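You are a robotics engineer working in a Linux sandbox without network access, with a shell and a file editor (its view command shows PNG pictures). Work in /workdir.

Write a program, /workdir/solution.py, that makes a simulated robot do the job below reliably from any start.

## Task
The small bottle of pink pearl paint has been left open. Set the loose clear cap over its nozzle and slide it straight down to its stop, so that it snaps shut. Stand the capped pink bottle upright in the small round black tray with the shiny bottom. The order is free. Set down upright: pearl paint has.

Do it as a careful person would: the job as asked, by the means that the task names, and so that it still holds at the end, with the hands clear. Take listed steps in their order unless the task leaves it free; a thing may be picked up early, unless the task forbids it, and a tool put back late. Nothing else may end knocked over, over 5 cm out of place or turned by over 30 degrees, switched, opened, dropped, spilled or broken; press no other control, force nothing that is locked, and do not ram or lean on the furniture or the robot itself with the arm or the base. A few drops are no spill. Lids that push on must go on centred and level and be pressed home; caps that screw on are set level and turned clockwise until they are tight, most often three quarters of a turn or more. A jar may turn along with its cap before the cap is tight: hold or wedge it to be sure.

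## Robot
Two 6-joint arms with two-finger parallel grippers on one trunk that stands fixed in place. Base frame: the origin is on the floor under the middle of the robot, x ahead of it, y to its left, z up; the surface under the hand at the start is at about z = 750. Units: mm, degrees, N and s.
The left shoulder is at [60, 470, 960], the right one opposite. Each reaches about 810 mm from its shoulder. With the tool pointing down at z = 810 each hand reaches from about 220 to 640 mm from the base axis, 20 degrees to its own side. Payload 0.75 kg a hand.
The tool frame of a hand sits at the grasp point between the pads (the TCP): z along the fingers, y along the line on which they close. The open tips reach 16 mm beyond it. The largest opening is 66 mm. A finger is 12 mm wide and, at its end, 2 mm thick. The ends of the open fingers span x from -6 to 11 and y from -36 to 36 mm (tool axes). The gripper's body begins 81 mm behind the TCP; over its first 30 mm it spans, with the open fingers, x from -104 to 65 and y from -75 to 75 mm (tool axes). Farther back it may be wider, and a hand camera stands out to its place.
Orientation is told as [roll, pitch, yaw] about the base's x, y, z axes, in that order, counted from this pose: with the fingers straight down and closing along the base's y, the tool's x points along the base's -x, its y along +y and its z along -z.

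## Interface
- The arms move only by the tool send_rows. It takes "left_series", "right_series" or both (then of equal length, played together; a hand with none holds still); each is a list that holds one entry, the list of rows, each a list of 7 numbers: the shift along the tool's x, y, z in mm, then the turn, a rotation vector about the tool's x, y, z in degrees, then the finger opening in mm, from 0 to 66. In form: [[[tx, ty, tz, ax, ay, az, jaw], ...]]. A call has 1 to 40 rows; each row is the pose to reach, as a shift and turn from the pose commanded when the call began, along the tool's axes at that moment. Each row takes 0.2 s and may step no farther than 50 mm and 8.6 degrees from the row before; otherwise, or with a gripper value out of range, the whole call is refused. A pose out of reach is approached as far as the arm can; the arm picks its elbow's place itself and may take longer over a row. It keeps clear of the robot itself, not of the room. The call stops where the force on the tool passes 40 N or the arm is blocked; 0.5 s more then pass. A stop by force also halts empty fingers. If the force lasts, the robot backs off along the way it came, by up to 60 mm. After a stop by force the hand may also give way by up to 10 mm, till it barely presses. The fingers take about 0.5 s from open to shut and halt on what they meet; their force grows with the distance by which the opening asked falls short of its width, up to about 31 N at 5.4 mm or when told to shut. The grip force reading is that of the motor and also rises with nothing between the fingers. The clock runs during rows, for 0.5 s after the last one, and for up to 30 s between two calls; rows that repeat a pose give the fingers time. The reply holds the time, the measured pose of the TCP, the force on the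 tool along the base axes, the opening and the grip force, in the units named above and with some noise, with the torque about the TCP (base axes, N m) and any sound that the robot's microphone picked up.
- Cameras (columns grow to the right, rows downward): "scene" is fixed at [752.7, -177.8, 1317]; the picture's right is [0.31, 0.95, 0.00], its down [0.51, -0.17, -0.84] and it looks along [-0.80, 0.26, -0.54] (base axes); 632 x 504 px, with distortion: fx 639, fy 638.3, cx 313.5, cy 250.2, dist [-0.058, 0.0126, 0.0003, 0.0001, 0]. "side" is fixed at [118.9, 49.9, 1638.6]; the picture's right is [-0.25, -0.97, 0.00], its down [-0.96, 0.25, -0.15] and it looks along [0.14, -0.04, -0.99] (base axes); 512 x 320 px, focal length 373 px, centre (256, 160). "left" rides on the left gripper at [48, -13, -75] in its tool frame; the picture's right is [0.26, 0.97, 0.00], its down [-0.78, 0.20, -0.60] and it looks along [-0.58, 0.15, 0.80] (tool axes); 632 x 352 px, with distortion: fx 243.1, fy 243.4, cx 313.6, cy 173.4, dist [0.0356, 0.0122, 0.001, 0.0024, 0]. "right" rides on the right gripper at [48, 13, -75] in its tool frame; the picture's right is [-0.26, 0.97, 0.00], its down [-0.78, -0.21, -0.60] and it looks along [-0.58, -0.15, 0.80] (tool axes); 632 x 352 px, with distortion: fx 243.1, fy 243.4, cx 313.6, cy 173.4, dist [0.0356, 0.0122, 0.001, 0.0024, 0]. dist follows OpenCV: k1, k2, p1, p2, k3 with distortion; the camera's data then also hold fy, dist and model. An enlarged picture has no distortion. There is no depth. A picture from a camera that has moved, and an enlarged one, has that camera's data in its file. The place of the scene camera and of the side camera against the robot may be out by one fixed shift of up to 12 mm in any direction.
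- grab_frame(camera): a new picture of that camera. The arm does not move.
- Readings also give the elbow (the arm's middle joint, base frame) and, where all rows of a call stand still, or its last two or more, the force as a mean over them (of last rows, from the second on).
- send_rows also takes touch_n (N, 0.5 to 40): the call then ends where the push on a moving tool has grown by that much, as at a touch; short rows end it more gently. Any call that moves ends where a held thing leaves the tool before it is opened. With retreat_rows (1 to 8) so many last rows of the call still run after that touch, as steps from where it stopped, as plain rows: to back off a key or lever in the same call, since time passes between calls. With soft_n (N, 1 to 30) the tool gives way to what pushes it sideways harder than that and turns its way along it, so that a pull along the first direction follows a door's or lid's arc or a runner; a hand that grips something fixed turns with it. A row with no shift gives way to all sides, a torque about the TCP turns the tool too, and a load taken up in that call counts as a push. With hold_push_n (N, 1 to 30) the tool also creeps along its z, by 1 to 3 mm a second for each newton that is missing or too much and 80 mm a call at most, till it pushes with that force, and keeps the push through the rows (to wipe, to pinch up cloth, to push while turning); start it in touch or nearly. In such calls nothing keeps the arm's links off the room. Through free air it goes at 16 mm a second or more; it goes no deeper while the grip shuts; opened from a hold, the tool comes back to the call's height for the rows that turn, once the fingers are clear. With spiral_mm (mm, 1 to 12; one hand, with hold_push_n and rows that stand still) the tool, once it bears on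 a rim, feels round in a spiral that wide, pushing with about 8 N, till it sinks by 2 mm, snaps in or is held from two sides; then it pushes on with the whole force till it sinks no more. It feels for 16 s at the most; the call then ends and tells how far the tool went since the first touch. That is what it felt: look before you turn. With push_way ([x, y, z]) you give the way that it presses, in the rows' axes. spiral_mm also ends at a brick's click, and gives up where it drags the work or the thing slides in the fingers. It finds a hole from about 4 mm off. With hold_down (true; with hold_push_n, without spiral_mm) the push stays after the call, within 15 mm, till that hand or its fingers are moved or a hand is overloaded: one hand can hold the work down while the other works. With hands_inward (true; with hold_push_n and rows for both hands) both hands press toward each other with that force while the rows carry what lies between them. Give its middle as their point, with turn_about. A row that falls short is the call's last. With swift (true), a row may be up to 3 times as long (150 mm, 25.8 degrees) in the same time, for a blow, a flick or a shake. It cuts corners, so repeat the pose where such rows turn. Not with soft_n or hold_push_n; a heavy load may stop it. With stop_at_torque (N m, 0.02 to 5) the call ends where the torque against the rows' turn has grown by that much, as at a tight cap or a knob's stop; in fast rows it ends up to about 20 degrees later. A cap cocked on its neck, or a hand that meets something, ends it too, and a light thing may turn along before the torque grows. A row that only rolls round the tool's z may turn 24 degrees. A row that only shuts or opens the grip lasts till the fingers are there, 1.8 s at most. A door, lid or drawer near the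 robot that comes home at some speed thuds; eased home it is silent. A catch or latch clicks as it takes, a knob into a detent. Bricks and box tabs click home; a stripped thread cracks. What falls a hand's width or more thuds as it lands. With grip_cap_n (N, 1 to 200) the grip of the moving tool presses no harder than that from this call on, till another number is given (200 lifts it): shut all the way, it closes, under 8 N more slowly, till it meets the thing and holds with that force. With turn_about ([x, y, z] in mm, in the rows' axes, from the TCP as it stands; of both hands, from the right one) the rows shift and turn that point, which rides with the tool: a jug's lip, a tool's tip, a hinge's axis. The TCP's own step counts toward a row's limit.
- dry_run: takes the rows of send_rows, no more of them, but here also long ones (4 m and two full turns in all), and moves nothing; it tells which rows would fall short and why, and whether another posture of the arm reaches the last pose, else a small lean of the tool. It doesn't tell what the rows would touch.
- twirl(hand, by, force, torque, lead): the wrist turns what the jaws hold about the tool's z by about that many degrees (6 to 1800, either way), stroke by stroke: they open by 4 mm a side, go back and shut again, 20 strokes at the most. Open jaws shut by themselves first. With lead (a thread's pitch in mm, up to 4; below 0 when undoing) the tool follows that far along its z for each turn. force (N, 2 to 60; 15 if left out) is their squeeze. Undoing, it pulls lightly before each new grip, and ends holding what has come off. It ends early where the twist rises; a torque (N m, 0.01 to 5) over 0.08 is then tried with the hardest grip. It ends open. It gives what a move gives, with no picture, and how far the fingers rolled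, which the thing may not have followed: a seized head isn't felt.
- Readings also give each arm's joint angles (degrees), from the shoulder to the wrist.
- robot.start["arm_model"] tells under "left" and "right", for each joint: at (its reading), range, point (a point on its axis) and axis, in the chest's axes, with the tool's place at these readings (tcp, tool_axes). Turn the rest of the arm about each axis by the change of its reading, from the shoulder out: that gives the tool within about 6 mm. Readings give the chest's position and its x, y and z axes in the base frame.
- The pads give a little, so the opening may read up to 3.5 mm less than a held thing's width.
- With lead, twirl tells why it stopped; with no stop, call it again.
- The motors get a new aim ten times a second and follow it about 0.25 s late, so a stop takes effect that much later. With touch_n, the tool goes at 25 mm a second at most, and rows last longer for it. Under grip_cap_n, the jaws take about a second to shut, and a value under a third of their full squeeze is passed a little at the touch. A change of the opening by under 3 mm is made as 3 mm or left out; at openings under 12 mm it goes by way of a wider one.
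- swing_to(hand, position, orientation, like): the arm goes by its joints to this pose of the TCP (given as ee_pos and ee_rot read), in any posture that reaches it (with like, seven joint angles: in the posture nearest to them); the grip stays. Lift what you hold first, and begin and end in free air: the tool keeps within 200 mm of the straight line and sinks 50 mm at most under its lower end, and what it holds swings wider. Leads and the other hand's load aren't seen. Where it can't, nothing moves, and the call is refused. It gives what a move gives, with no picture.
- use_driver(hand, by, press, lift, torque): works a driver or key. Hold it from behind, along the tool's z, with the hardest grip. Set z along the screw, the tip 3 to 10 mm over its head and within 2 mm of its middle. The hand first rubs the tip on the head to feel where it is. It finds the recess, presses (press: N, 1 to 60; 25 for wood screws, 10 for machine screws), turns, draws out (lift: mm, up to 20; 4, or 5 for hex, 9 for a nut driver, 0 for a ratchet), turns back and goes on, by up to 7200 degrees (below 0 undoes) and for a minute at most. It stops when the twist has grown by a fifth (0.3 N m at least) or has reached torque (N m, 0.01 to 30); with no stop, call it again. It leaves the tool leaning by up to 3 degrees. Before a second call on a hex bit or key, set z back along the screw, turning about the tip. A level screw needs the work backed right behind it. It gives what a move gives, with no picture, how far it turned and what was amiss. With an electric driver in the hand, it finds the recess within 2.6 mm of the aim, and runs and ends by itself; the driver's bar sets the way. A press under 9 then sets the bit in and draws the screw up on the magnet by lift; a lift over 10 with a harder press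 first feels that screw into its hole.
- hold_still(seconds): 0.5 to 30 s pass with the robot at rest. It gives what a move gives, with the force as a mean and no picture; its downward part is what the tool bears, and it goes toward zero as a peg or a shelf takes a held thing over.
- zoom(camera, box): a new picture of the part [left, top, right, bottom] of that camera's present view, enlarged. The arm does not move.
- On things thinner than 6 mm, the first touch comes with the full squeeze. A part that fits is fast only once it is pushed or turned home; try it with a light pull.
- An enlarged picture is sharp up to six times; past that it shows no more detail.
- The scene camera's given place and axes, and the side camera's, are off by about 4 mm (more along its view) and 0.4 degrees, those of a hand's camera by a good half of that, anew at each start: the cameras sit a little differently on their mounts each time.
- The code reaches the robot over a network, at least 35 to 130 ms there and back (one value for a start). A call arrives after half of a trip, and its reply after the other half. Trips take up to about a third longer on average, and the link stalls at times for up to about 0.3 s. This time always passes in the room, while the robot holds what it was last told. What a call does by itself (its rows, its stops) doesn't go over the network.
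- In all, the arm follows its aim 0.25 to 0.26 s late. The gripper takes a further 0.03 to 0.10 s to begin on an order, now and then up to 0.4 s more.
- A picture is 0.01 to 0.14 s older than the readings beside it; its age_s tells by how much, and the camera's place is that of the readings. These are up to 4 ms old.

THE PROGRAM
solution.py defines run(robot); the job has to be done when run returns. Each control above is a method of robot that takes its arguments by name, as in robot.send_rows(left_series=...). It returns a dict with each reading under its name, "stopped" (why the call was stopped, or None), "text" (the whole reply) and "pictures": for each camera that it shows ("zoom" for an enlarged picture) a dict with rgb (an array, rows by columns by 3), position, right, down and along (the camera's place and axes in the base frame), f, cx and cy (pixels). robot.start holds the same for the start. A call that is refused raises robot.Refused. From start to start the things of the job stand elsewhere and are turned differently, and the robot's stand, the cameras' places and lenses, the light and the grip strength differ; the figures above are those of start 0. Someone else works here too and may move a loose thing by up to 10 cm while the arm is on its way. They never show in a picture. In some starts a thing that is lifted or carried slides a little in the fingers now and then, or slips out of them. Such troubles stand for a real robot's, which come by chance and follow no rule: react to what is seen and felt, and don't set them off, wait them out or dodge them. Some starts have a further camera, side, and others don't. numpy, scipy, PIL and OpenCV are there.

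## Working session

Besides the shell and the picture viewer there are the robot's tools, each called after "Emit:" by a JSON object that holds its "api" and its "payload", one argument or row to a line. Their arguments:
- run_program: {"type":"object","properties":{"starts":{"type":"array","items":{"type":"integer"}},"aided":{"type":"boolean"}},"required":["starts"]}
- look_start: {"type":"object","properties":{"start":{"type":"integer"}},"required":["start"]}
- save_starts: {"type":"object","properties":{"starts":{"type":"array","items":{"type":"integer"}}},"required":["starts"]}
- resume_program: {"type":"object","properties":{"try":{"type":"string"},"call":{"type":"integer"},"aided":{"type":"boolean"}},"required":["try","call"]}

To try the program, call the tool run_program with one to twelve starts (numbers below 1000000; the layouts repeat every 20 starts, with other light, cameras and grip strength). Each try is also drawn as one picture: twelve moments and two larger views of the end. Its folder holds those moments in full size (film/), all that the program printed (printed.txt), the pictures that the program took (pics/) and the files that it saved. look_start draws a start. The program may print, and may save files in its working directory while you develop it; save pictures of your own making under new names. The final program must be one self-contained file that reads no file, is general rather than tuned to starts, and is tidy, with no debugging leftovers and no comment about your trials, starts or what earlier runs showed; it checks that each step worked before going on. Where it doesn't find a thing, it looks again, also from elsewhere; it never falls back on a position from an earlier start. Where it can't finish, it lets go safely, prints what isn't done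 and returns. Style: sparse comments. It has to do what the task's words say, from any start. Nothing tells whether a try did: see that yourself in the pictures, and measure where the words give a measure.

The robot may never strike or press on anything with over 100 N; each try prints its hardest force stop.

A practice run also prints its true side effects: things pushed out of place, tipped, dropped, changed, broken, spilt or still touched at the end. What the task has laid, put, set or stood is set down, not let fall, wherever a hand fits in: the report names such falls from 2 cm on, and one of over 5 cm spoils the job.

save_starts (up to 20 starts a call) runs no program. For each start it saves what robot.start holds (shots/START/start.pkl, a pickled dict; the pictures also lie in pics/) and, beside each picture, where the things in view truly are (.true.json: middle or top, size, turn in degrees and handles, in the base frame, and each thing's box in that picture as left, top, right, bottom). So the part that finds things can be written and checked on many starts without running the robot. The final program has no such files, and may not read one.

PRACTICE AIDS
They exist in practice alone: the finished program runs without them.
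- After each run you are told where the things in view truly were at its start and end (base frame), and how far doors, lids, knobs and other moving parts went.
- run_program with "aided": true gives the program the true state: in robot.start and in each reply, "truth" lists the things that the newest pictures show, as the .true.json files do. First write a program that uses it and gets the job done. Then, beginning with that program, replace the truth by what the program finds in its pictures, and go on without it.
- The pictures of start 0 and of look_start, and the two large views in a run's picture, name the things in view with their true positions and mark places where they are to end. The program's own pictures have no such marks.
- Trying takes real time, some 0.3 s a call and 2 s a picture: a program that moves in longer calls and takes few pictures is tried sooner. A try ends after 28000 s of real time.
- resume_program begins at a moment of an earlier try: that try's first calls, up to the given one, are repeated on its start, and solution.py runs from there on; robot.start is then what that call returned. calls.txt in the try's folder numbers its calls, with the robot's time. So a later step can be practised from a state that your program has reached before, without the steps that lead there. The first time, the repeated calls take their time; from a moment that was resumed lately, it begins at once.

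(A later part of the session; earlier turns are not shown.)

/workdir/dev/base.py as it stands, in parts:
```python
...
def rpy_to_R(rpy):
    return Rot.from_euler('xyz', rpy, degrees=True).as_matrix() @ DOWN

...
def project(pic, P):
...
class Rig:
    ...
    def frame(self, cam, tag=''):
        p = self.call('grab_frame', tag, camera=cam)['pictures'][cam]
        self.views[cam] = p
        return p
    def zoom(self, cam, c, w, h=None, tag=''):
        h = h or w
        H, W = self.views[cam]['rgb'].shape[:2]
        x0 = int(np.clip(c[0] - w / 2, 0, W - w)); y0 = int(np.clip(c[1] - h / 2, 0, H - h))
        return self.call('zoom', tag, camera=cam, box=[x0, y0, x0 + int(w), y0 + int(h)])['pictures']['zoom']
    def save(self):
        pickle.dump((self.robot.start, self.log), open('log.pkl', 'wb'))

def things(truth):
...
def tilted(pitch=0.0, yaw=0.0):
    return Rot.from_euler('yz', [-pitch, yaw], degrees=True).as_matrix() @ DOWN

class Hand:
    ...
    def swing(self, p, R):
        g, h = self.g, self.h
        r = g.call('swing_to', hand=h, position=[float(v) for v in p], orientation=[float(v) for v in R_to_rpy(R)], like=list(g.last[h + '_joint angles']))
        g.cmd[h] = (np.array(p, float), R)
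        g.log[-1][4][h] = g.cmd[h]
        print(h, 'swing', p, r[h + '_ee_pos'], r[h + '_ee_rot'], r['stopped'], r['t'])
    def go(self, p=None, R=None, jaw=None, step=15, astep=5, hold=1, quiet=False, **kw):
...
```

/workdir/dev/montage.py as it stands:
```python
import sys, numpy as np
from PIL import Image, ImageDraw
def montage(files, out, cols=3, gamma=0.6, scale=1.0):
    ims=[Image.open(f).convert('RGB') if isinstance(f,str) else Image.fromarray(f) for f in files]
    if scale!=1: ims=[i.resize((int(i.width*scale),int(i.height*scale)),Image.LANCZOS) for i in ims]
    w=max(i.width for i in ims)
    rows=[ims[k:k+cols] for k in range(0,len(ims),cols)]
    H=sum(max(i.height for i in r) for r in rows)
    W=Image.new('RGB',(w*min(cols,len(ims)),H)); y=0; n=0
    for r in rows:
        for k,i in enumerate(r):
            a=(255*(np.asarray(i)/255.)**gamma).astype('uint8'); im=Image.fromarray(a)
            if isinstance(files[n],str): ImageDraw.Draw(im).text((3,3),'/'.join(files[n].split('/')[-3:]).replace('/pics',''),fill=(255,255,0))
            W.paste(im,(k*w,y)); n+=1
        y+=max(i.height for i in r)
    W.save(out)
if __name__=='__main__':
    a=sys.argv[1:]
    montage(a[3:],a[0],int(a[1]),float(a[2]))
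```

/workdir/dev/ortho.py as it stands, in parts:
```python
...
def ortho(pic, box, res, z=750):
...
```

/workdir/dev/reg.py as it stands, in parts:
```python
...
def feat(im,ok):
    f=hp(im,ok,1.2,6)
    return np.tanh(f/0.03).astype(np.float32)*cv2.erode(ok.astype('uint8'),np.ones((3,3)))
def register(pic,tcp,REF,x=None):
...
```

View /workdir/pics/m.png

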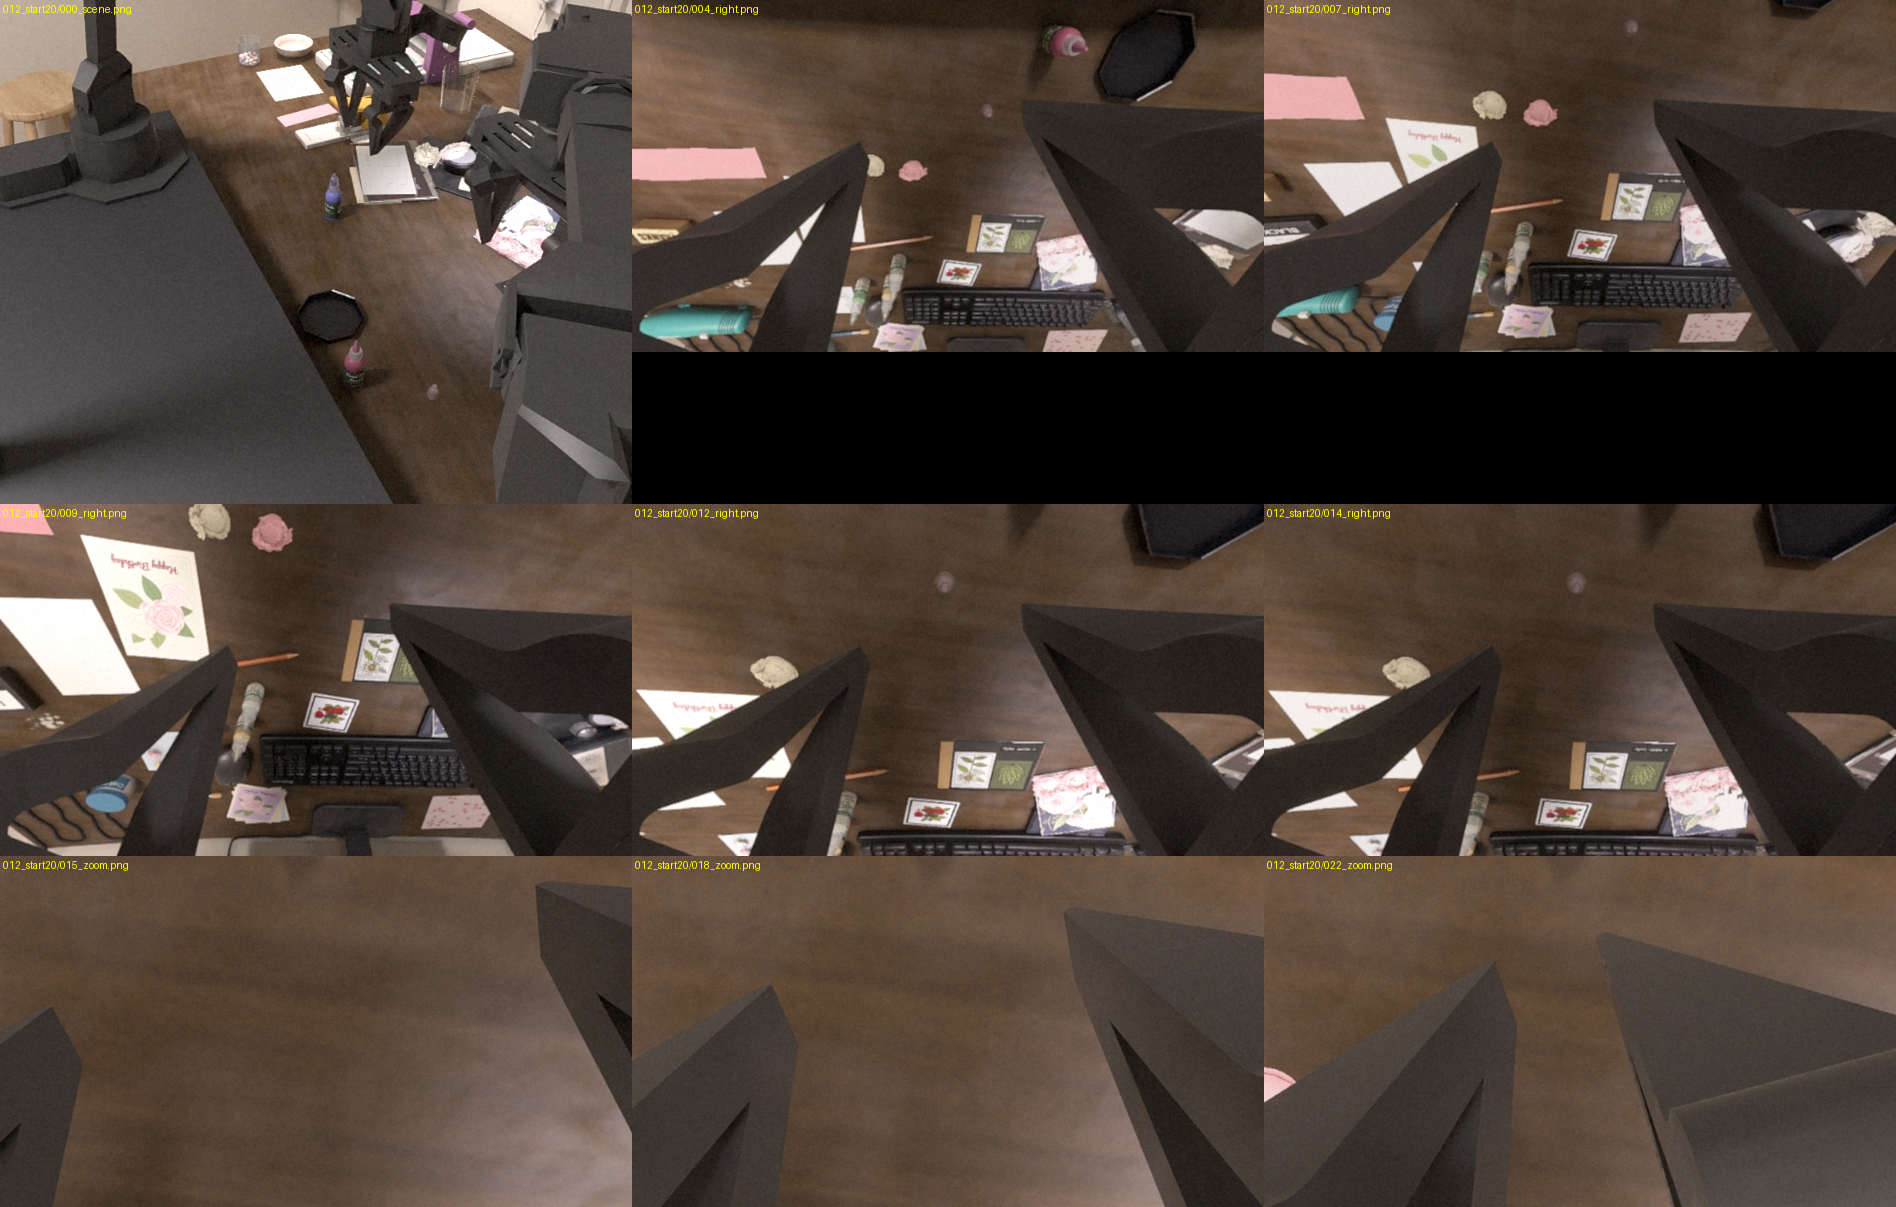

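View /workdir/pics/m2.png

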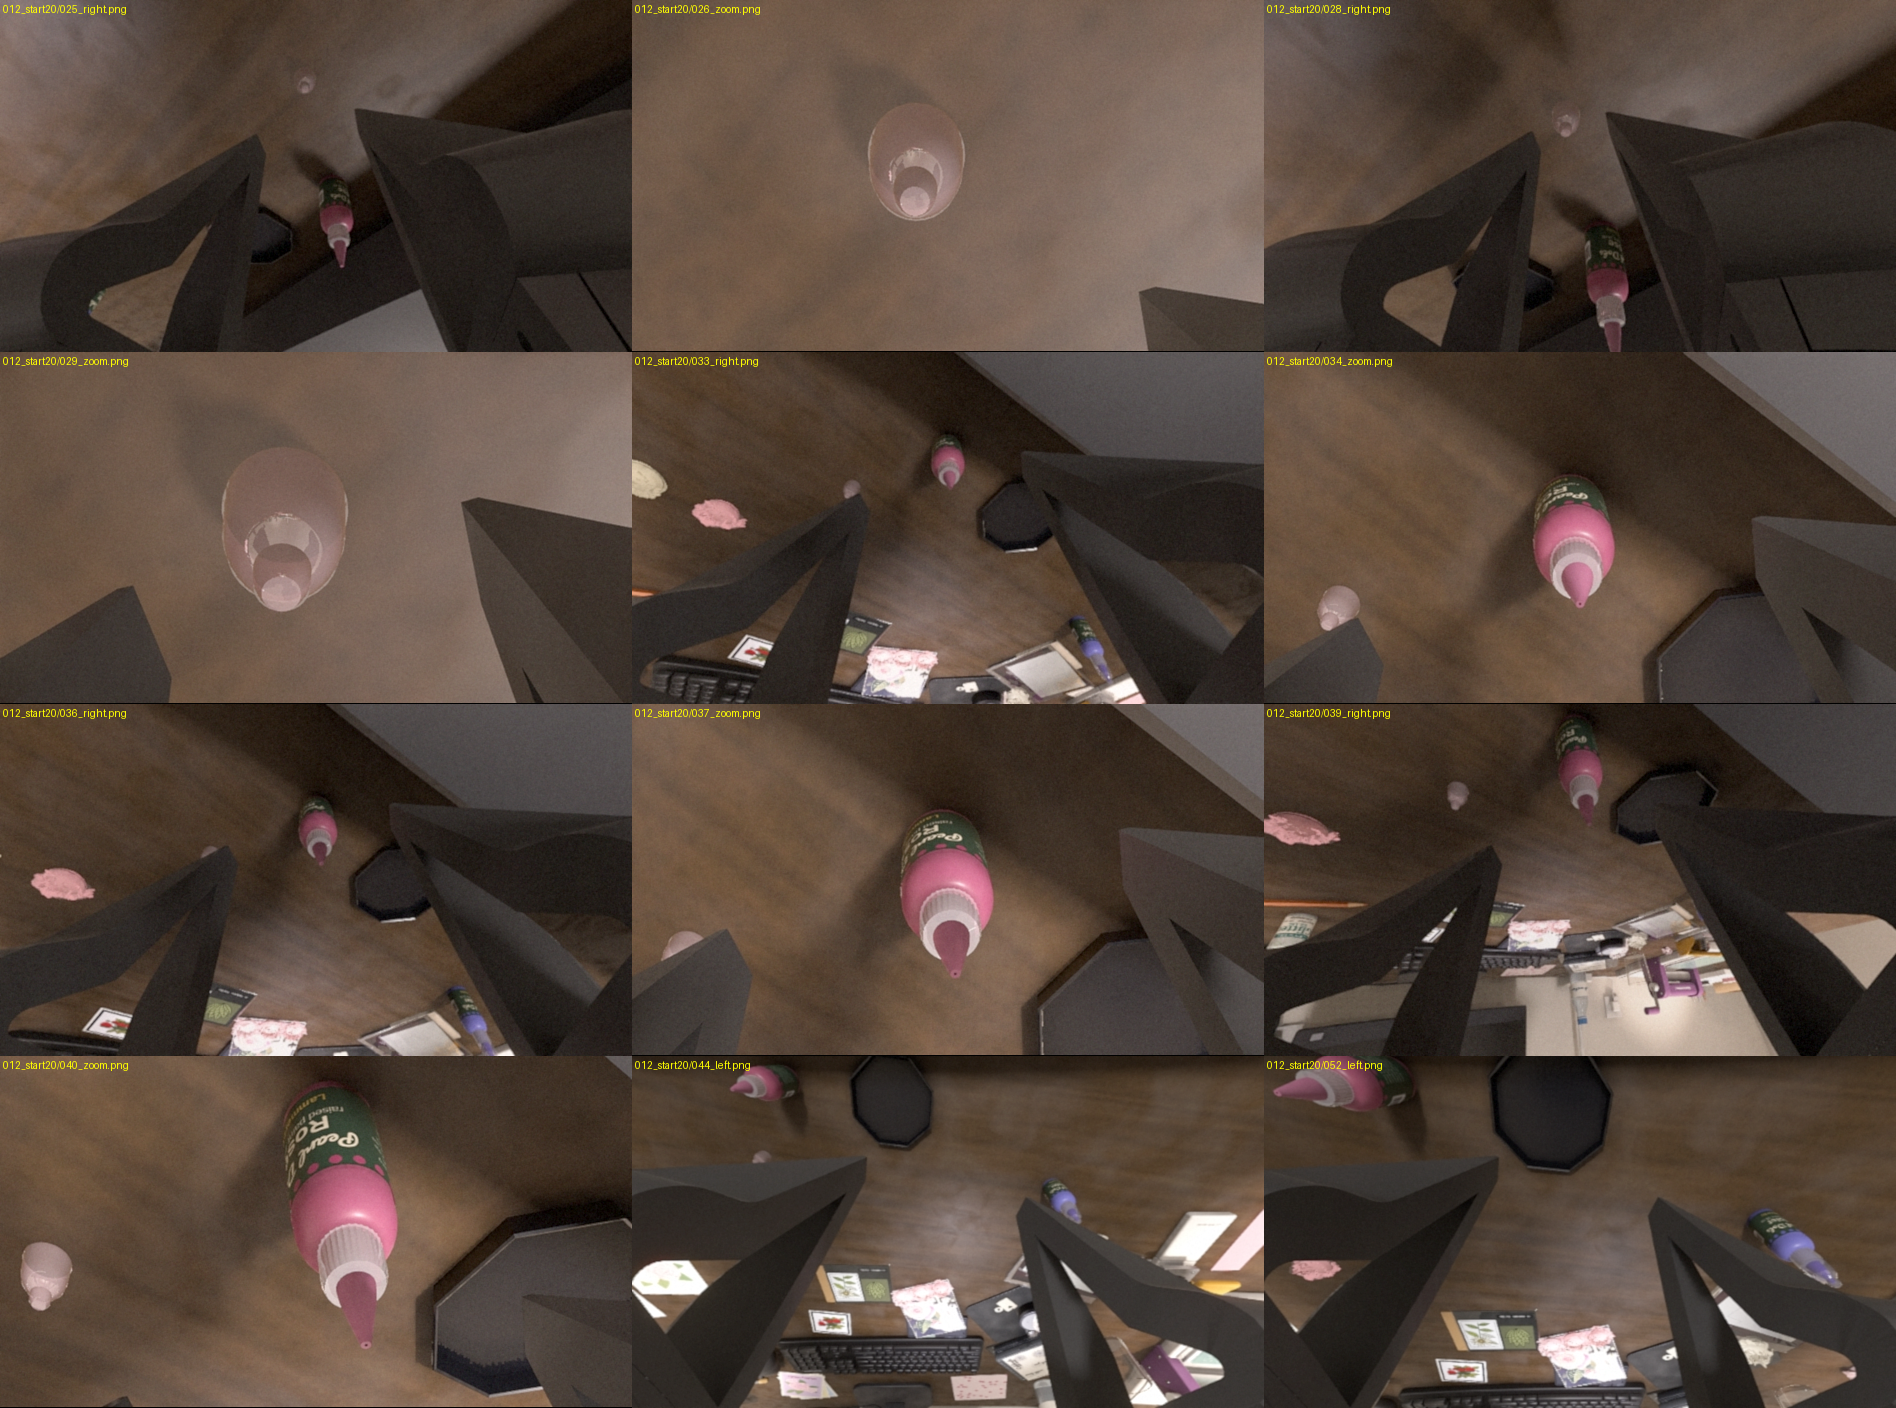

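```bash
cd /workdir; cat runs/008_start17/calls.txt | cut -c1-150 | head -70; ls runs/008_start17/pics/*.png | tr '\n' ' '
```

```text
1 1.8 s swing_to
2 2.9 s swing_to
3 5.9 s send_rows
4 7.3 s send_rows
5 9.8 s send_rows
6 11.2 s send_rows
7 12.7 s send_rows
8 12.8 s grab_frame
9 12.8 s zoom
10 15.2 s send_rows
11 15.2 s zoom
12 18.6 s send_rows
13 21.1 s send_rows
14 22.5 s send_rows
15 24.5 s send_rows
16 25.8 s send_rows
17 27.2 s send_rows
18 27.2 s zoom
19 27.3 s grab_frame
20 27.3 s zoom
21 29.7 s send_rows
22 29.7 s zoom
23 29.8 s grab_frame
24 29.8 s zoom
25 31.4 s send_rows
26 31.4 s zoom
27 31.5 s grab_frame
28 31.5 s zoom
29 32.9 s send_rows
30 32.9 s zoom
31 33.0 s grab_frame
32 33.0 s zoom
33 34.8 s send_rows
34 34.9 s zoom
35 34.9 s grab_frame
36 35.0 s zoom
37 37.3 s send_rows
38 37.4 s zoom
39 37.4 s grab_frame
40 37.5 s zoom
runs/008_start17/pics/000_left.png runs/008_start17/pics/000_right.png runs/008_start17/pics/000_scene.png runs/008_start17/pics/000_side.png runs/008_start17/pics/010_right.png runs/008_start17/pics/011_zoom.png runs/008_start17/pics/013_zoom.png runs/008_start17/pics/022_zoom.png runs/008_start17/pics/023_left.png runs/008_start17/pics/024_zoom.png runs/008_start17/pics/027_zoom.png runs/008_start17/pics/028_left.png runs/008_start17/pics/029_zoom.png runs/008_start17/pics/031_zoom.png runs/008_start17/pics/032_left.png runs/008_start17/pics/033_zoom.png runs/008_start17/pics/035_zoom.png runs/008_start17/pics/036_left.png runs/008_start17/pics/037_zoom.png runs/008_start17/pics/040_zoom.png runs/008_start17/pics/041_left.png runs/008_start17/pics/042_zoom.png runs/008_start17/pics/044_zoom.png runs/008_start17/pics/045_left.png runs/008_start17/pics/046_zoom.png 
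```

```bash
cd /workdir; R=runs/008_start17/pics; python3 dev/montage.py pics/m.png 3 0.8 $R/011_zoom.png $R/013_zoom.png $R/022_zoom.png $R/027_zoom.png $R/031_zoom.png $R/035_zoom.png $R/024_zoom.png $R/033_zoom.png $R/046_zoom.png
```

```text
(no output)
```

View /workdir/pics/m.png

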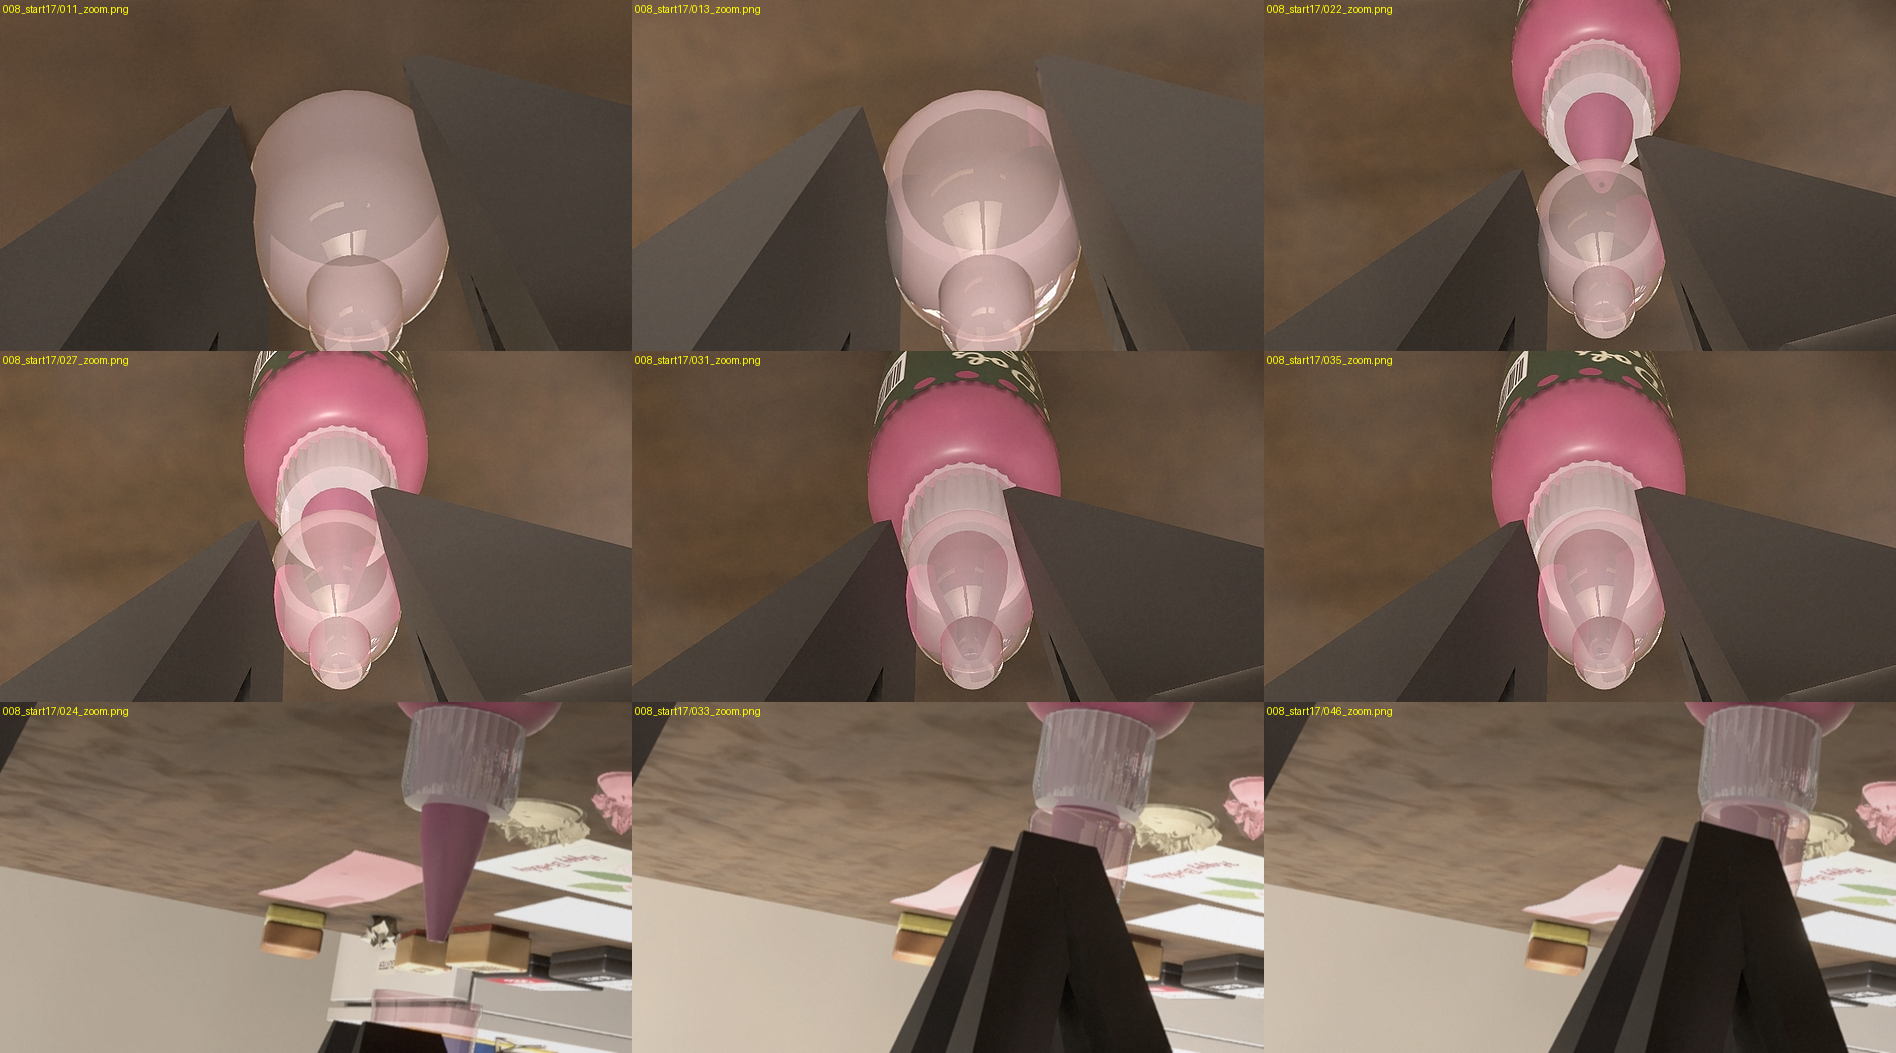

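```bash
cd /workdir; cat > dev/t1.py <<'E'
import sys,json,glob; sys.path.insert(0,'dev')
from base import *
np.set_printoptions(precision=1,suppress=True,linewidth=200)
for s in range(20):
    ts=[]
    for f in sorted(glob.glob(f'shots/{s}/pics/*.true.json')+glob.glob(f'shots/{s}/*.true.json')):
        j=json.load(open(f)); ts+= j['things'] if isinstance(j,dict) else j
    T=things(ts)
    st=pickle.load(open(f'shots/{s}/start.pkl','rb'))
    R=np.array([60,-470]);L=np.array([60,470])
    d=lambda k,S:round(np.linalg.norm(T[k][:2]-S))
    print(s,'cap',T['cap'][:2],d('cap',R),d('cap',L),'bot',T['bottle'][:2],d('bottle',R),d('bottle',L),'tray',T['tray'][:2],d('tray',R),d('tray',L),'cb',round(np.linalg.norm((T['cap']-T['bottle'])[:2])),'bt',round(np.linalg.norm((T['tray']-T['bottle'])[:2])),'blue-t',round(np.linalg.norm((T['tray']-T['blue'])[:2])),np.array(st['chest position']))
print(st['arm_model']['right'])
E
python3 dev/t1.py; cat start0/pics/000_right.json
```

```text
0 cap [320. -70.] 477 599 bot [239. -11.] 493 513 tray [258.  97.] 601 422 cb 100 bt 110 blue-t 227 [  0.    0.  960.1]
1 cap [420. -70.] 538 649 bot [315.  58.] 586 485 tray [411. 186.] 744 452 cb 166 bt 160 blue-t 124 [ -0.1   0.  960.1]
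2 cap [ 320. -120.] 436 645 bot [305. -38.] 497 564 tray [286. 198.] 705 354 cb 83 bt 237 blue-t 90 [  0.2  -0.1 960. ]
3 cap [ 420. -120.] 502 691 bot [ 385. -145.] 460 696 tray [415. -29.] 566 612 cb 43 bt 120 blue-t 283 [ -0.1   0.  959.9]
4 cap [ 320. -120.] 436 645 bot [237.  45.] 545 460 tray [263. 162.] 664 369 cb 185 bt 120 blue-t 131 [ -0.    0.  959.9]
5 cap [ 370. -120.] 468 666 bot [322. -58.] 488 589 tray [319. 186.] 705 384 cb 78 bt 244 blue-t 111 [  0.    0.2 960.1]
6 cap [ 370. -170.] 431 711 bot [ 379. -130.] 466 680 tray [385.  12.] 581 562 cb 41 bt 142 blue-t 190 [  0.2  -0.1 959.9]
7 cap [ 370. -170.] 431 711 bot [ 332. -155.] 416 682 tray [402.  21.] 598 564 cb 41 bt 189 blue-t 179 [  0.   -0.1 959.9]
8 cap [ 320. -120.] 436 645 bot [ 274. -131.] 401 638 tray [322.  66.] 597 482 cb 47 bt 203 blue-t 188 [  0.1  -0.2 960. ]
9 cap [ 370. -170.] 431 711 bot [360. -37.] 527 589 tray [389. 102.] 660 494 cb 133 bt 142 blue-t 100 [  0.   -0.1 960.1]
10 cap [420. -70.] 538 649 bot [375.  -5.] 562 570 tray [392. 192.] 741 433 cb 79 bt 198 blue-t 128 [  0.2  -0.1 959.9]
11 cap [ 420. -170.] 469 734 bot [ 407. -114.] 497 679 tray [325.  58.] 591 490 cb 57 bt 191 blue-t 196 [  0.1  -0.  960. ]
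12 cap [ 470. -120.] 539 718 bot [372.  33.] 592 537 tray [328. 129.] 656 434 cb 182 bt 106 blue-t 219 [ -0.1  -0.  960. ]
13 cap [320. -70.] 477 599 bot [265.   7.] 519 506 tray [317. 139.] 661 419 cb 95 bt 142 blue-t 167 [ -0.1   0.1 960. ]
14 cap [370. -70.] 506 623 bot [260. -41.] 473 549 tray [273.  85.] 594 440 cb 114 bt 127 blue-t 255 [  0.   -0.1 959.9]
15 cap [420. -70.] 538 649 bot [380. -35.] 540 598 tray [324. 185.] 706 388 cb 53 bt 227 blue-t 178 [ -0.    0.  960.1]
16 cap [ 420. -120.] 502 691 bot [327. -37.] 509 573 tray [443.  97.] 684 535 cb 125 bt 177 blue-t 154 [  0.    0.  959.9]
17 cap [ 370. -120.] 468 666 bot [341. -43.] 511 585 tray [314. 105.] 629 445 cb 82 bt 150 blue-t 174 [  0.   -0.1 959.9]
18 cap [ 370. -170.] 431 711 bot [ 375. -101.] 485 652 tray [353.  93.] 635 477 cb 69 bt 195 blue-t 121 [ -0.1   0.  959.9]
19 cap [ 370. -170.] 431 711 bot [ 374. -112.] 476 661 tray [336.  69.] 606 487 cb 58 bt 185 blue-t 150 [  0.1  -0.  959.9]
{'at': [39.39, 2.68, 0.0, 82.29, -0.07, 95.65, 39.26], 'range': [[-175.0, 175.0], [-104.0, 70.0], [0.0, 0.0], [2.0, 178.0], [-175.0, 175.0], [-105.0, 126.0], [-175.0, 175.0]], 'point': [[60.0, -470.0, -48.0], [60.0, -470.0, 0.0], [60.0, -470.0, 0.0], [116.8, -423.4, 296.9], [270.8, -296.9, 314.4], [347.8, -233.7, 323.2], [347.0, -234.5, 218.5]], 'axis': [[0.0, 0.0, 1.0], [-0.6346, 0.7728, 0.0], [0.0, 0.0, 0.0], [-0.6346, 0.7728, 0.0], [0.7698, 0.6322, 0.0877], [-0.6345, 0.7729, -0.0012], [-0.0076, -0.0078, -0.9999]], 'slides': [False, False, False, False, False, False, False], 'tcp': [346.3, -235.3, 123.5], 'tool_axes': [[-1.0, -0.0013, 0.0068], [-0.0014, 1.0, -0.0078], [-0.0068, -0.0078, -0.9999]]}
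{"position": [319.1, -186.9, 1084.5], "right": [0.2547, 0.9669, -0.0106], "down": [0.7814, -0.1993, 0.5912], "along": [0.5697, -0.1589, -0.8064], "f": 243.1, "cx": 313.6, "cy": 173.4, "fy": 243.4, "dist": [0.0356, 0.0122, 0.001, 0.0024, 0], "model": "radial", "age_s": 0.043}
```

```bash
cd /workdir; python3 - <<'E'
import json,glob
j=json.load(open(glob.glob('shots/0/pics/*scene*.true.json')[0])) if glob.glob('shots/0/pics/*scene*.true.json') else json.load(open(glob.glob('shots/0/*scene*.true.json')[0]))
for t in (j['things'] if isinstance(j,dict) else j):
    if 'paint' in t['name'] or 'rose' in t['name'] or 'flower' in t['name']: print(t)
E
ls runs/007_start17/pics/*zoom.png; R=runs/007_start17/pics;  python3 dev/montage.py pics/m.png 3 0.8 $(ls $R/*zoom.png | head -6)
```

```text
{'name': 'pearl paint bottle', 'centre': [239.0, -11.0, 791.0], 'size': [25.0, 25.0, 82.0], 'yaw': -10.0, 'tilt': 0, 'foot_top_z': [750.0, 832.0], 'box': [309, 352, 333, 413]}
{'name': 'paint tray', 'top': [258.0, 97.0, 752.0], 'size': [68.0, 68.0], 'yaw': -97.0}
{'name': 'pearl paint cap', 'centre': [360.0, 300.0, 826.0], 'size': [14.0, 12.0, 21.0], 'yaw': -90.0, 'tilt': 0, 'foot_top_z': [815.0, 836.0], 'box': [611, 357, 627, 376]}
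{'name': 'chiffon rosette', 'centre': [408.0, -231.0, 755.0], 'corners': [[422.0, -243.0, 756.0], [418.0, -217.0, 753.0], [396.0, -218.0, 753.0], [401.0, -248.0, 756.0]], 'top_z': 764.0}
{'name': 'chiffon rosette', 'centre': [416.0, -170.0, 755.0], 'corners': [[432.0, -170.0, 753.0], [415.0, -151.0, 755.0], [402.0, -175.0, 753.0], [421.0, -189.0, 753.0]], 'top_z': 763.0}
{'name': 'paint tray', 'centre': [258.0, 97.0, 756.0], 'size': [87.0, 87.0, 12.0], 'yaw': -97.0, 'tilt': 0, 'foot_top_z': [750.0, 762.0], 'box': [372, 362, 451, 423]}
{'name': 'pearl paint cap', 'centre': [320.0, -70.0, 760.0], 'size': [14.0, 12.0, 21.0], 'yaw': -90.0, 'tilt': 0, 'foot_top_z': [750.0, 771.0], 'box': [286, 458, 300, 477]}
{'name': 'pearl paint bottle', 'centre': [360.0, 300.0, 791.0], 'size': [25.0, 25.0, 82.0], 'yaw': -90.0, 'tilt': 0, 'foot_top_z': [750.0, 832.0], 'box': [593, 360, 626, 420]}
{'name': 'left trim rosette', 'centre': [561.0, 149.0, 760.0], 'corners': [[578.0, 153.0, 759.0], [556.0, 167.0, 757.0], [546.0, 143.0, 761.0], [573.0, 136.0, 760.0]], 'top_z': 768.0}
{'name': 'middle trim rosette', 'centre': [571.0, 113.0, 761.0], 'corners': [[590.0, 101.0, 763.0], [580.0, 131.0, 757.0], [555.0, 124.0, 759.0], [566.0, 93.0, 758.0]], 'top_z': 769.0}
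runs/007_start17/pics/010_zoom.png
runs/007_start17/pics/011_zoom.png
runs/007_start17/pics/012_zoom.png
runs/007_start17/pics/018_zoom.png
runs/007_start17/pics/025_zoom.png
runs/007_start17/pics/027_zoom.png
```

View /workdir/pics/m.png

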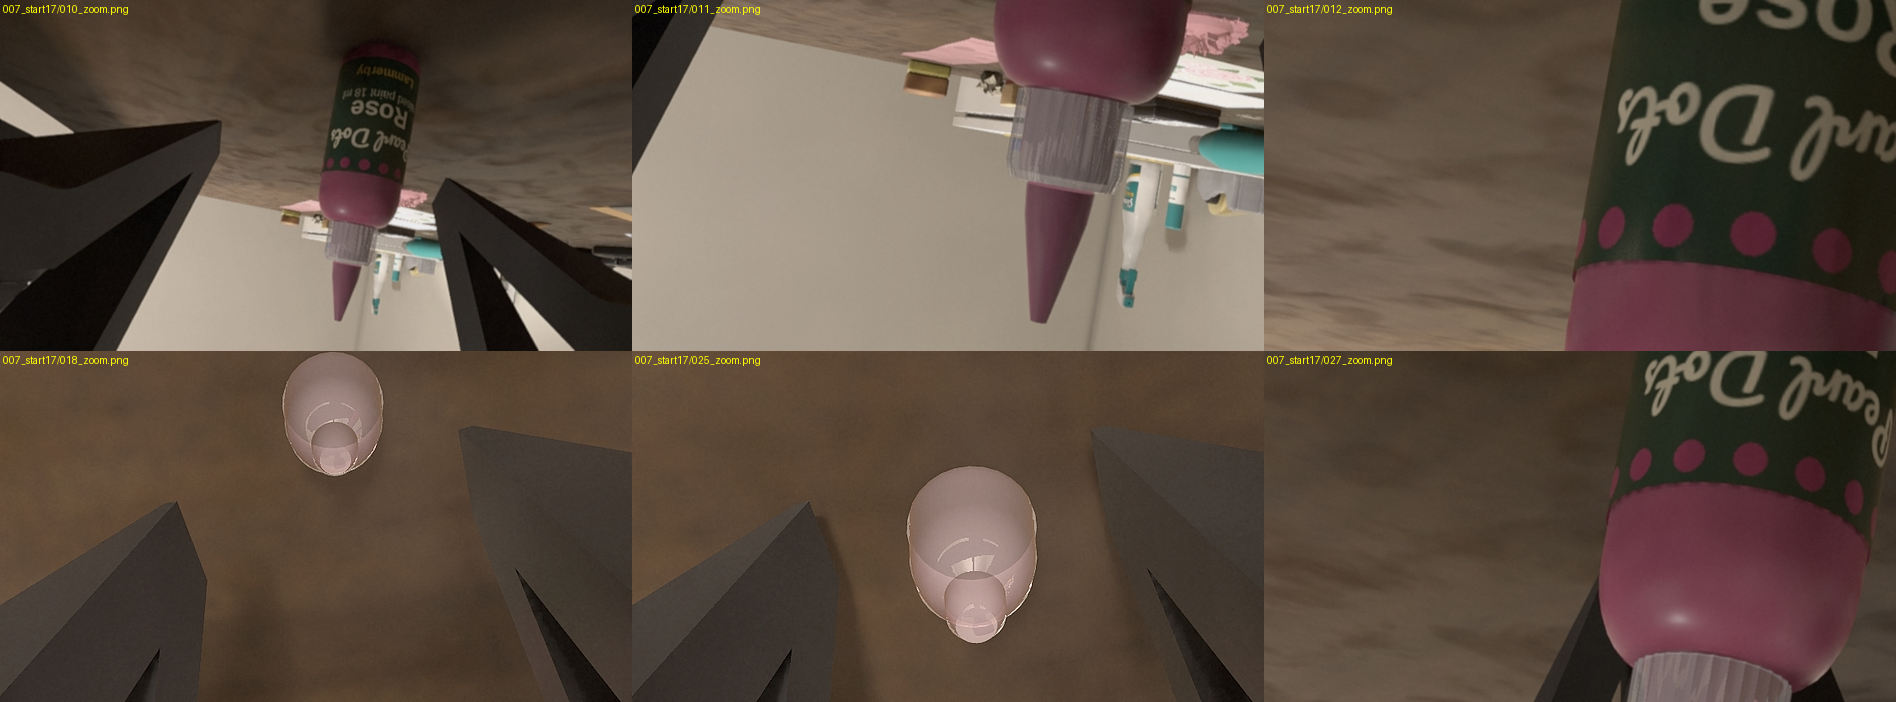

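```bash
cd /workdir; cat > dev/ex9.py <<'E'
def run(robot):
    np.set_printoptions(suppress=True, linewidth=200)
    g = Rig(robot)
    T = things(robot.start['truth'])
    L, Rr = Hand(g, 'left'), Hand(g, 'right')
    c, b, t, u = T['cap'], T['bottle'], T['tray'], T['blue']
    L.swing([280, 330, 980], tilted(0, -15))
    Rr.swing([c[0] - 20, c[1] - 30, 950], tilted(0, 60))
    d = np.array([np.cos(np.radians(60)), np.sin(np.radians(60)), 0])
    for pitch, z, back in ((15, 820, 10), (30, 810, 30), (42, 805, 50)):
        Rr.go(np.r_[(c - back * d)[:2], z], tilted(pitch, 60), quiet=True)
        p = g.frame('right', 'cap')
        g.zoom('right', project(p, c), 150, 130, 'capzoom')
    Rr.go([c[0] - 20, c[1] - 30, 950], tilted(0, 60), quiet=True)
    Rr.go([300, -300, 980], tilted(0, 15), quiet=True)
    for pitch, z, back in ((0, 920, 20), (0, 880, 20), (25, 880, 70)):
        L.go([t[0], t[1] + back, z], tilted(pitch, -90), quiet=True)
        p = g.frame('left', 'tray')
        g.zoom('left', project(p, t), 220, 170, 'trayzoom')
    for pitch, z, back in ((0, 880, 20), (25, 870, 20), (45, 860, 40)):
        L.go([u[0], u[1] + back, z], tilted(pitch, -90), quiet=True)
        p = g.frame('left', 'blue')
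        g.zoom('left', project(p, u + [0, 0, 20]), 220, 220, 'bluezoom')
    g.save()
E
cat dev/base.py dev/ex9.py > solution.py
```

```text
(no output)
```

Emit:
{"api": "run_program", "payload": {
  "starts": [24],
  "aided": true
}}

```text
start 24: the program crashed; ended at 8 s after 12 calls; force stops 0; side effects: none; picture: runs/013_start24/film.png
truly, at the start (base frame, mm): pearl paint bottle middle [237.0, 45.0, 791.0], turned 125.0 degrees; paint tray top [263.0, 162.0, 752.0], turned 19.0 degrees; pearl paint cap middle [320.0, -120.0, 760.0], turned -90.0 degrees; pearl paint cap middle [360.0, 250.0, 826.0], turned -90.0 degrees; chiffon rosette middle [417.0, -220.0, 755.0]; pearl paint bottle middle [360.0, 250.0, 791.0], turned -90.0 degrees; sunflower card middle [558.0, -49.0, 751.0], turned -92.0 degrees; sealed kraft envelope middle [559.0, -61.0, 750.0], turned -92.0 degrees; chiffon rosette middle [408.0, -281.0, 755.0]; paint tray middle [263.0, 162.0, 756.0], turned 19.0 degrees; right trim rosette middle [583.0, 26.0, 762.0]; middle trim rosette middle [571.0, 63.0, 761.0]; paper pad middle [464.0, 296.0, 752.0], turned -109.0 degrees; left trim rosette middle [561.0, 99.0, 760.0]; glitter glue cap middle [625.0, -255.0, 826.0], turned -102.0 degrees; card kit pack middle [512.0, 321.0, 756.0], turned -109.0 degrees
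truly, at the end (base frame, mm): pearl paint bottle middle [237.0, 45.0, 791.0], turned 125.0 degrees; paint tray top [263.0, 162.0, 752.0], turned 19.0 degrees; pearl paint cap middle [320.0, -120.0, 760.0], turned -90.0 degrees; chiffon rosette middle [417.0, -220.0, 755.0]; chiffon rosette middle [408.0, -281.0, 755.0]; pearl paint cap middle [360.0, 250.0, 826.0], turned -90.0 degrees; pearl paint bottle middle [360.0, 250.0, 791.0], turned -90.0 degrees; sealed kraft envelope middle [559.0, -61.0, 750.0], turned -92.0 degrees; sunflower card middle [558.0, -49.0, 751.0], turned -92.0 degrees; paint tray middle [263.0, 162.0, 756.0], turned 19.0 degrees; paper pad middle [464.0, 296.0, 752.0], turned -109.0 degrees; old card front middle [505.0, -365.0, 750.0], turned -94.0 degrees; coloured pencil middle [578.0, -271.0, 753.0], turned -168.0 degrees; card kit pack middle [512.0, 321.0, 756.0], turned -109.0 degrees; punch lever middle [518.0, 475.0, 806.0], turned to -0.0 degrees (shut 0.0, open 20.0); right trim rosette middle [583.0, 26.0, 762.0]
truly, parts that move: punch lever turns from 0 (shut) to 20 (open) degrees: -0 at the start, -0 to -0 on the way, -0 at the end; punch ram slides from 0 (shut) to 16 (open) mm: -0 at the start, -0 to -0 on the way, -0 at the end
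left swing [280, 330, 980] [279.4, 328.1, 974.8] [0.4, 1.3, -14.7] None 1.6
right swing [np.float64(300.0), np.float64(-150.0), 950] [298.9, -150.3, 935.1] [0.2, 2.5, 60.0] None 3.1
Traceback (most recent call last):
  File "solution.py", line 193, in run
    Rr.go([c[0] - 20, c[1] - 30, 950], tilted(0, 60), quiet=True)
    ~~~~~^^^^^^^^^^^^^^^^^^^^^^^^^^^^^^^^^^^^^^^^^^^^^^^^^^^^^^^^
  File "solution.py", line 161, in go
    r = g.call('send_rows', **{h + '_series': [[[float(v) for v in x] for x in rows]]}, **kw)
  File "solution.py", line 39, in call
    r = getattr(self.robot, name)(**kw)
Refused: row 1 steps farther than a row can; nothing moved
```

```bash
cd /workdir; cat > dev/t2.py <<'E'
import sys; sys.path.insert(0,'dev')
from reg import *
for run in sys.argv[1:]:
    start,log=pickle.load(open(run+'/log.pkl','rb'))
    REF=None
    for n,tag,kw,r,c in log:
        if tag=='tile':
            im,ok=ortho(r['pictures']['zoom'],box,1.0); f=feat(im,ok)
            if REF is None: REF=f
            REF[ok]=f[ok]
    last=start
    for n,tag,kw,r,c in log:
        if 'left_ee_pos' in r: last=r
        if tag=='cal':
            h=kw['camera']; pic=r['pictures'][h]; tcp=np.array(last[h+'_ee_pos'])
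            o=register(pic,tcp,REF)
            if o is None or o[1]<25: print(h,tcp,last[h+'_ee_rot'],'-'); continue
            R=rpy_to_R(last[h+'_ee_rot'])
            print(h,np.round(tcp),np.round(last[h+'_ee_rot']),'dp',np.round(o[0][:3],1),'Ebase',np.round(o[0][3:],1),'Etool',np.round(R.T@o[0][3:],1),o[1])
E
python3 dev/t2.py runs/005_start17 runs/005_start10
```

```text
right [ 370. -120.  945.] [-0.  0.  0.] dp [ 2.4 -2.   0. ] Ebase [-0.4  1.6  2.6] Etool [ 0.4  1.6 -2.6] 338
right [ 370. -120.  880.] [0. 0. 0.] dp [ 2.4 -2.6  0.3] Ebase [-0.3  1.5  2.4] Etool [ 0.3  1.5 -2.4] 275
right [ 370. -120.  820.] [ 0. -0.  0.] dp [ 3.1 -2.3  0.8] Ebase [-0.3  1.6  2.3] Etool [ 0.3  1.6 -2.3] 163
right [ 379. -121.  819.] [-0.  0.  0.] dp [ 2.8 -2.1  0.6] Ebase [-0.4  1.6  2.2] Etool [ 0.4  1.6 -2.2] 152
right [ 370. -120.  820.] [0. 0. 0.] dp [ 2.7 -2.1  0.6] Ebase [-0.4  1.5  2.3] Etool [ 0.4  1.5 -2.2] 158
right [ 370. -110.  820.] [-0.  0.  0.] dp [ 2.6 -2.5  0.8] Ebase [-0.4  1.6  2.3] Etool [ 0.4  1.6 -2.3] 150
right [ 370. -120.  820.] [0. 0. 0.] dp [ 2.7 -2.1  0.7] Ebase [-0.3  1.6  2.2] Etool [ 0.3  1.6 -2.2] 162
right [ 370. -120.  830.] [-0.  0. -0.] dp [ 2.7 -2.1  0.5] Ebase [-0.3  1.6  2.3] Etool [ 0.3  1.6 -2.3] 184
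right [ 370. -120.  820.] [ 0.  0. -0.] dp [ 3.  -2.2  0.6] Ebase [-0.3  1.6  2.3] Etool [ 0.4  1.6 -2.3] 159
right [ 370. -120.  900.] [ 0.  0. -0.] dp [ 2.4 -2.4  0.4] Ebase [-0.3  1.6  2.5] Etool [ 0.3  1.6 -2.5] 309
right [341. -43. 900.] [-0.  0.  0.] dp [ 1.9 -2.9  0.8] Ebase [-0.5  1.6  2.5] Etool [ 0.5  1.6 -2.6] 320
right [ 300. -200.  900.] [-0.  0.  0.] dp [ 3.3 -2.3  0.8] Ebase [-0.3  1.6  2.2] Etool [ 0.3  1.6 -2.2] 370
right [ 450. -250.  900.] [ 0. -0.  0.] dp [ 3.  -1.5  0.5] Ebase [0.4 1.5 2.5] Etool [-0.4  1.5 -2.5] 158
right [ 370. -120.  899.] [-0.  0. 40.] dp [ 4.5 -1.7  1.2] Ebase [-0.4  1.7  2.4] Etool [-0.8  1.6 -2.4] 215
right [ 370. -120.  900.] [  0. -30.  40.] dp [ 7.3 -3.2  0.1] Ebase [-1.5  1.   1.6] Etool [-0.3  1.7 -1.7] 185
right [ 370. -120.  900.] [ -0.   0. -30.] dp [ 1.  -2.1  1.2] Ebase [-0.1  1.6  2.4] Etool [ 0.9  1.3 -2.4] 366
left [349.6 199.1 950.3] [-0.2, 0.2, 0.3] -
left [349.6 100.7 899.9] [0.2, 0.1, -0.1] -
left [349.8  49.8 899.8] [-0.1, 0.1, -0.1] -
right [418. -71. 946.] [-0.  0.  0.] dp [-1.6 -1.9 -3.3] Ebase [ 3.   2.8 -3.4] Etool [-3.1  2.8  3.3] 419
right [420. -70. 880.] [ 0. -0. -0.] dp [-1.6 -1.8 -2.6] Ebase [ 3.1  2.9 -4. ] Etool [-3.1  2.9  4. ] 312
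right [420. -70. 820.] [-0. -0. -0.] dp [-1.8 -1.7 -2.6] Ebase [ 3.1  2.8 -4.2] Etool [-3.1  2.8  4.2] 203
right [429. -71. 818.] [-0.  0.  0.] dp [-2.  -1.5 -2.5] Ebase [ 3.1  2.8 -4.2] Etool [-3.1  2.8  4.2] 191
right [420. -71. 819.] [-0.  0. -0.] dp [-2.  -1.4 -2.5] Ebase [ 3.1  2.8 -4.3] Etool [-3.   2.8  4.3] 198
right [421. -60. 822.] [ 0. -0.  0.] dp [-1.7 -1.5 -2. ] Ebase [ 3.1  2.9 -4.2] Etool [-3.1  2.9  4.2] 208
right [421. -71. 820.] [0. 0. 0.] dp [-1.9 -1.8 -2.5] Ebase [ 3.1  2.8 -4.3] Etool [-3.1  2.8  4.3] 203
right [420. -70. 830.] [-0. -0.  0.] dp [-1.8 -1.6 -2.5] Ebase [ 3.1  2.8 -4.2] Etool [-3.1  2.8  4.2] 210
right [420. -70. 820.] [-0. -0.  0.] dp [-2.  -1.3 -2.5] Ebase [ 3.1  2.8 -4.3] Etool [-3.   2.8  4.3] 213
right [420. -70. 900.] [-0.  0.  0.] dp [-1.5 -1.8 -2.9] Ebase [ 3.1  2.9 -3.8] Etool [-3.1  2.9  3.8] 325
right [376.  -3. 903.] [ 0. -0.  0.] dp [-1.4 -2.9 -1. ] Ebase [ 3.   3.4 -3.3] Etool [-2.9  3.4  3.3] 438
right [ 300. -200.  900.] [ 0. -0.  0.] dp [-4.2 -1.2 -4.6] Ebase [ 3.   2.5 -4.6] Etool [-3.   2.5  4.6] 485
right [ 450. -250.  900.] [-0. -0. -0.] dp [-2.9  0.4 -6.7] Ebase [ 3.6  1.4 -4.4] Etool [-3.6  1.4  4.5] 217
right [420. -70. 900.] [-0.  0. 40.] dp [ 1.9 -0.7 -4.2] Ebase [ 3.3  2.7 -3.6] Etool [-4.3 -0.   3.6] 341
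right [420. -70. 900.] [ -0. -30.  40.] dp [ 7.8 -2.3 -4.8] Ebase [ 3.6  2.8 -4.5] Etool [-1.7 -0.2  6.2] 331
right [420. -70. 900.] [ -0.  -0. -30.] dp [-4.6 -2.2 -1.3] Ebase [ 3.4  3.1 -3.6] Etool [-1.3  4.4  3.6] 448
left [350. 200. 950.] [0. 0. 0.] dp [ 1.7 -2.9 -1.1] Ebase [-0.8 -0.8 -1.4] Etool [ 0.8 -0.8  1.4] 267
left [350. 100. 899.] [ 0.  0. -0.] dp [ 1.1 -2.2 -2.4] Ebase [-1.1 -0.7 -1.5] Etool [ 1.1 -0.7  1.5] 355
left [350.  51. 899.] [0. 0. 0.] dp [ 0.7 -2.1 -2.4] Ebase [-1.1 -0.6 -1.6] Etool [ 1.1 -0.6  1.6] 386
```

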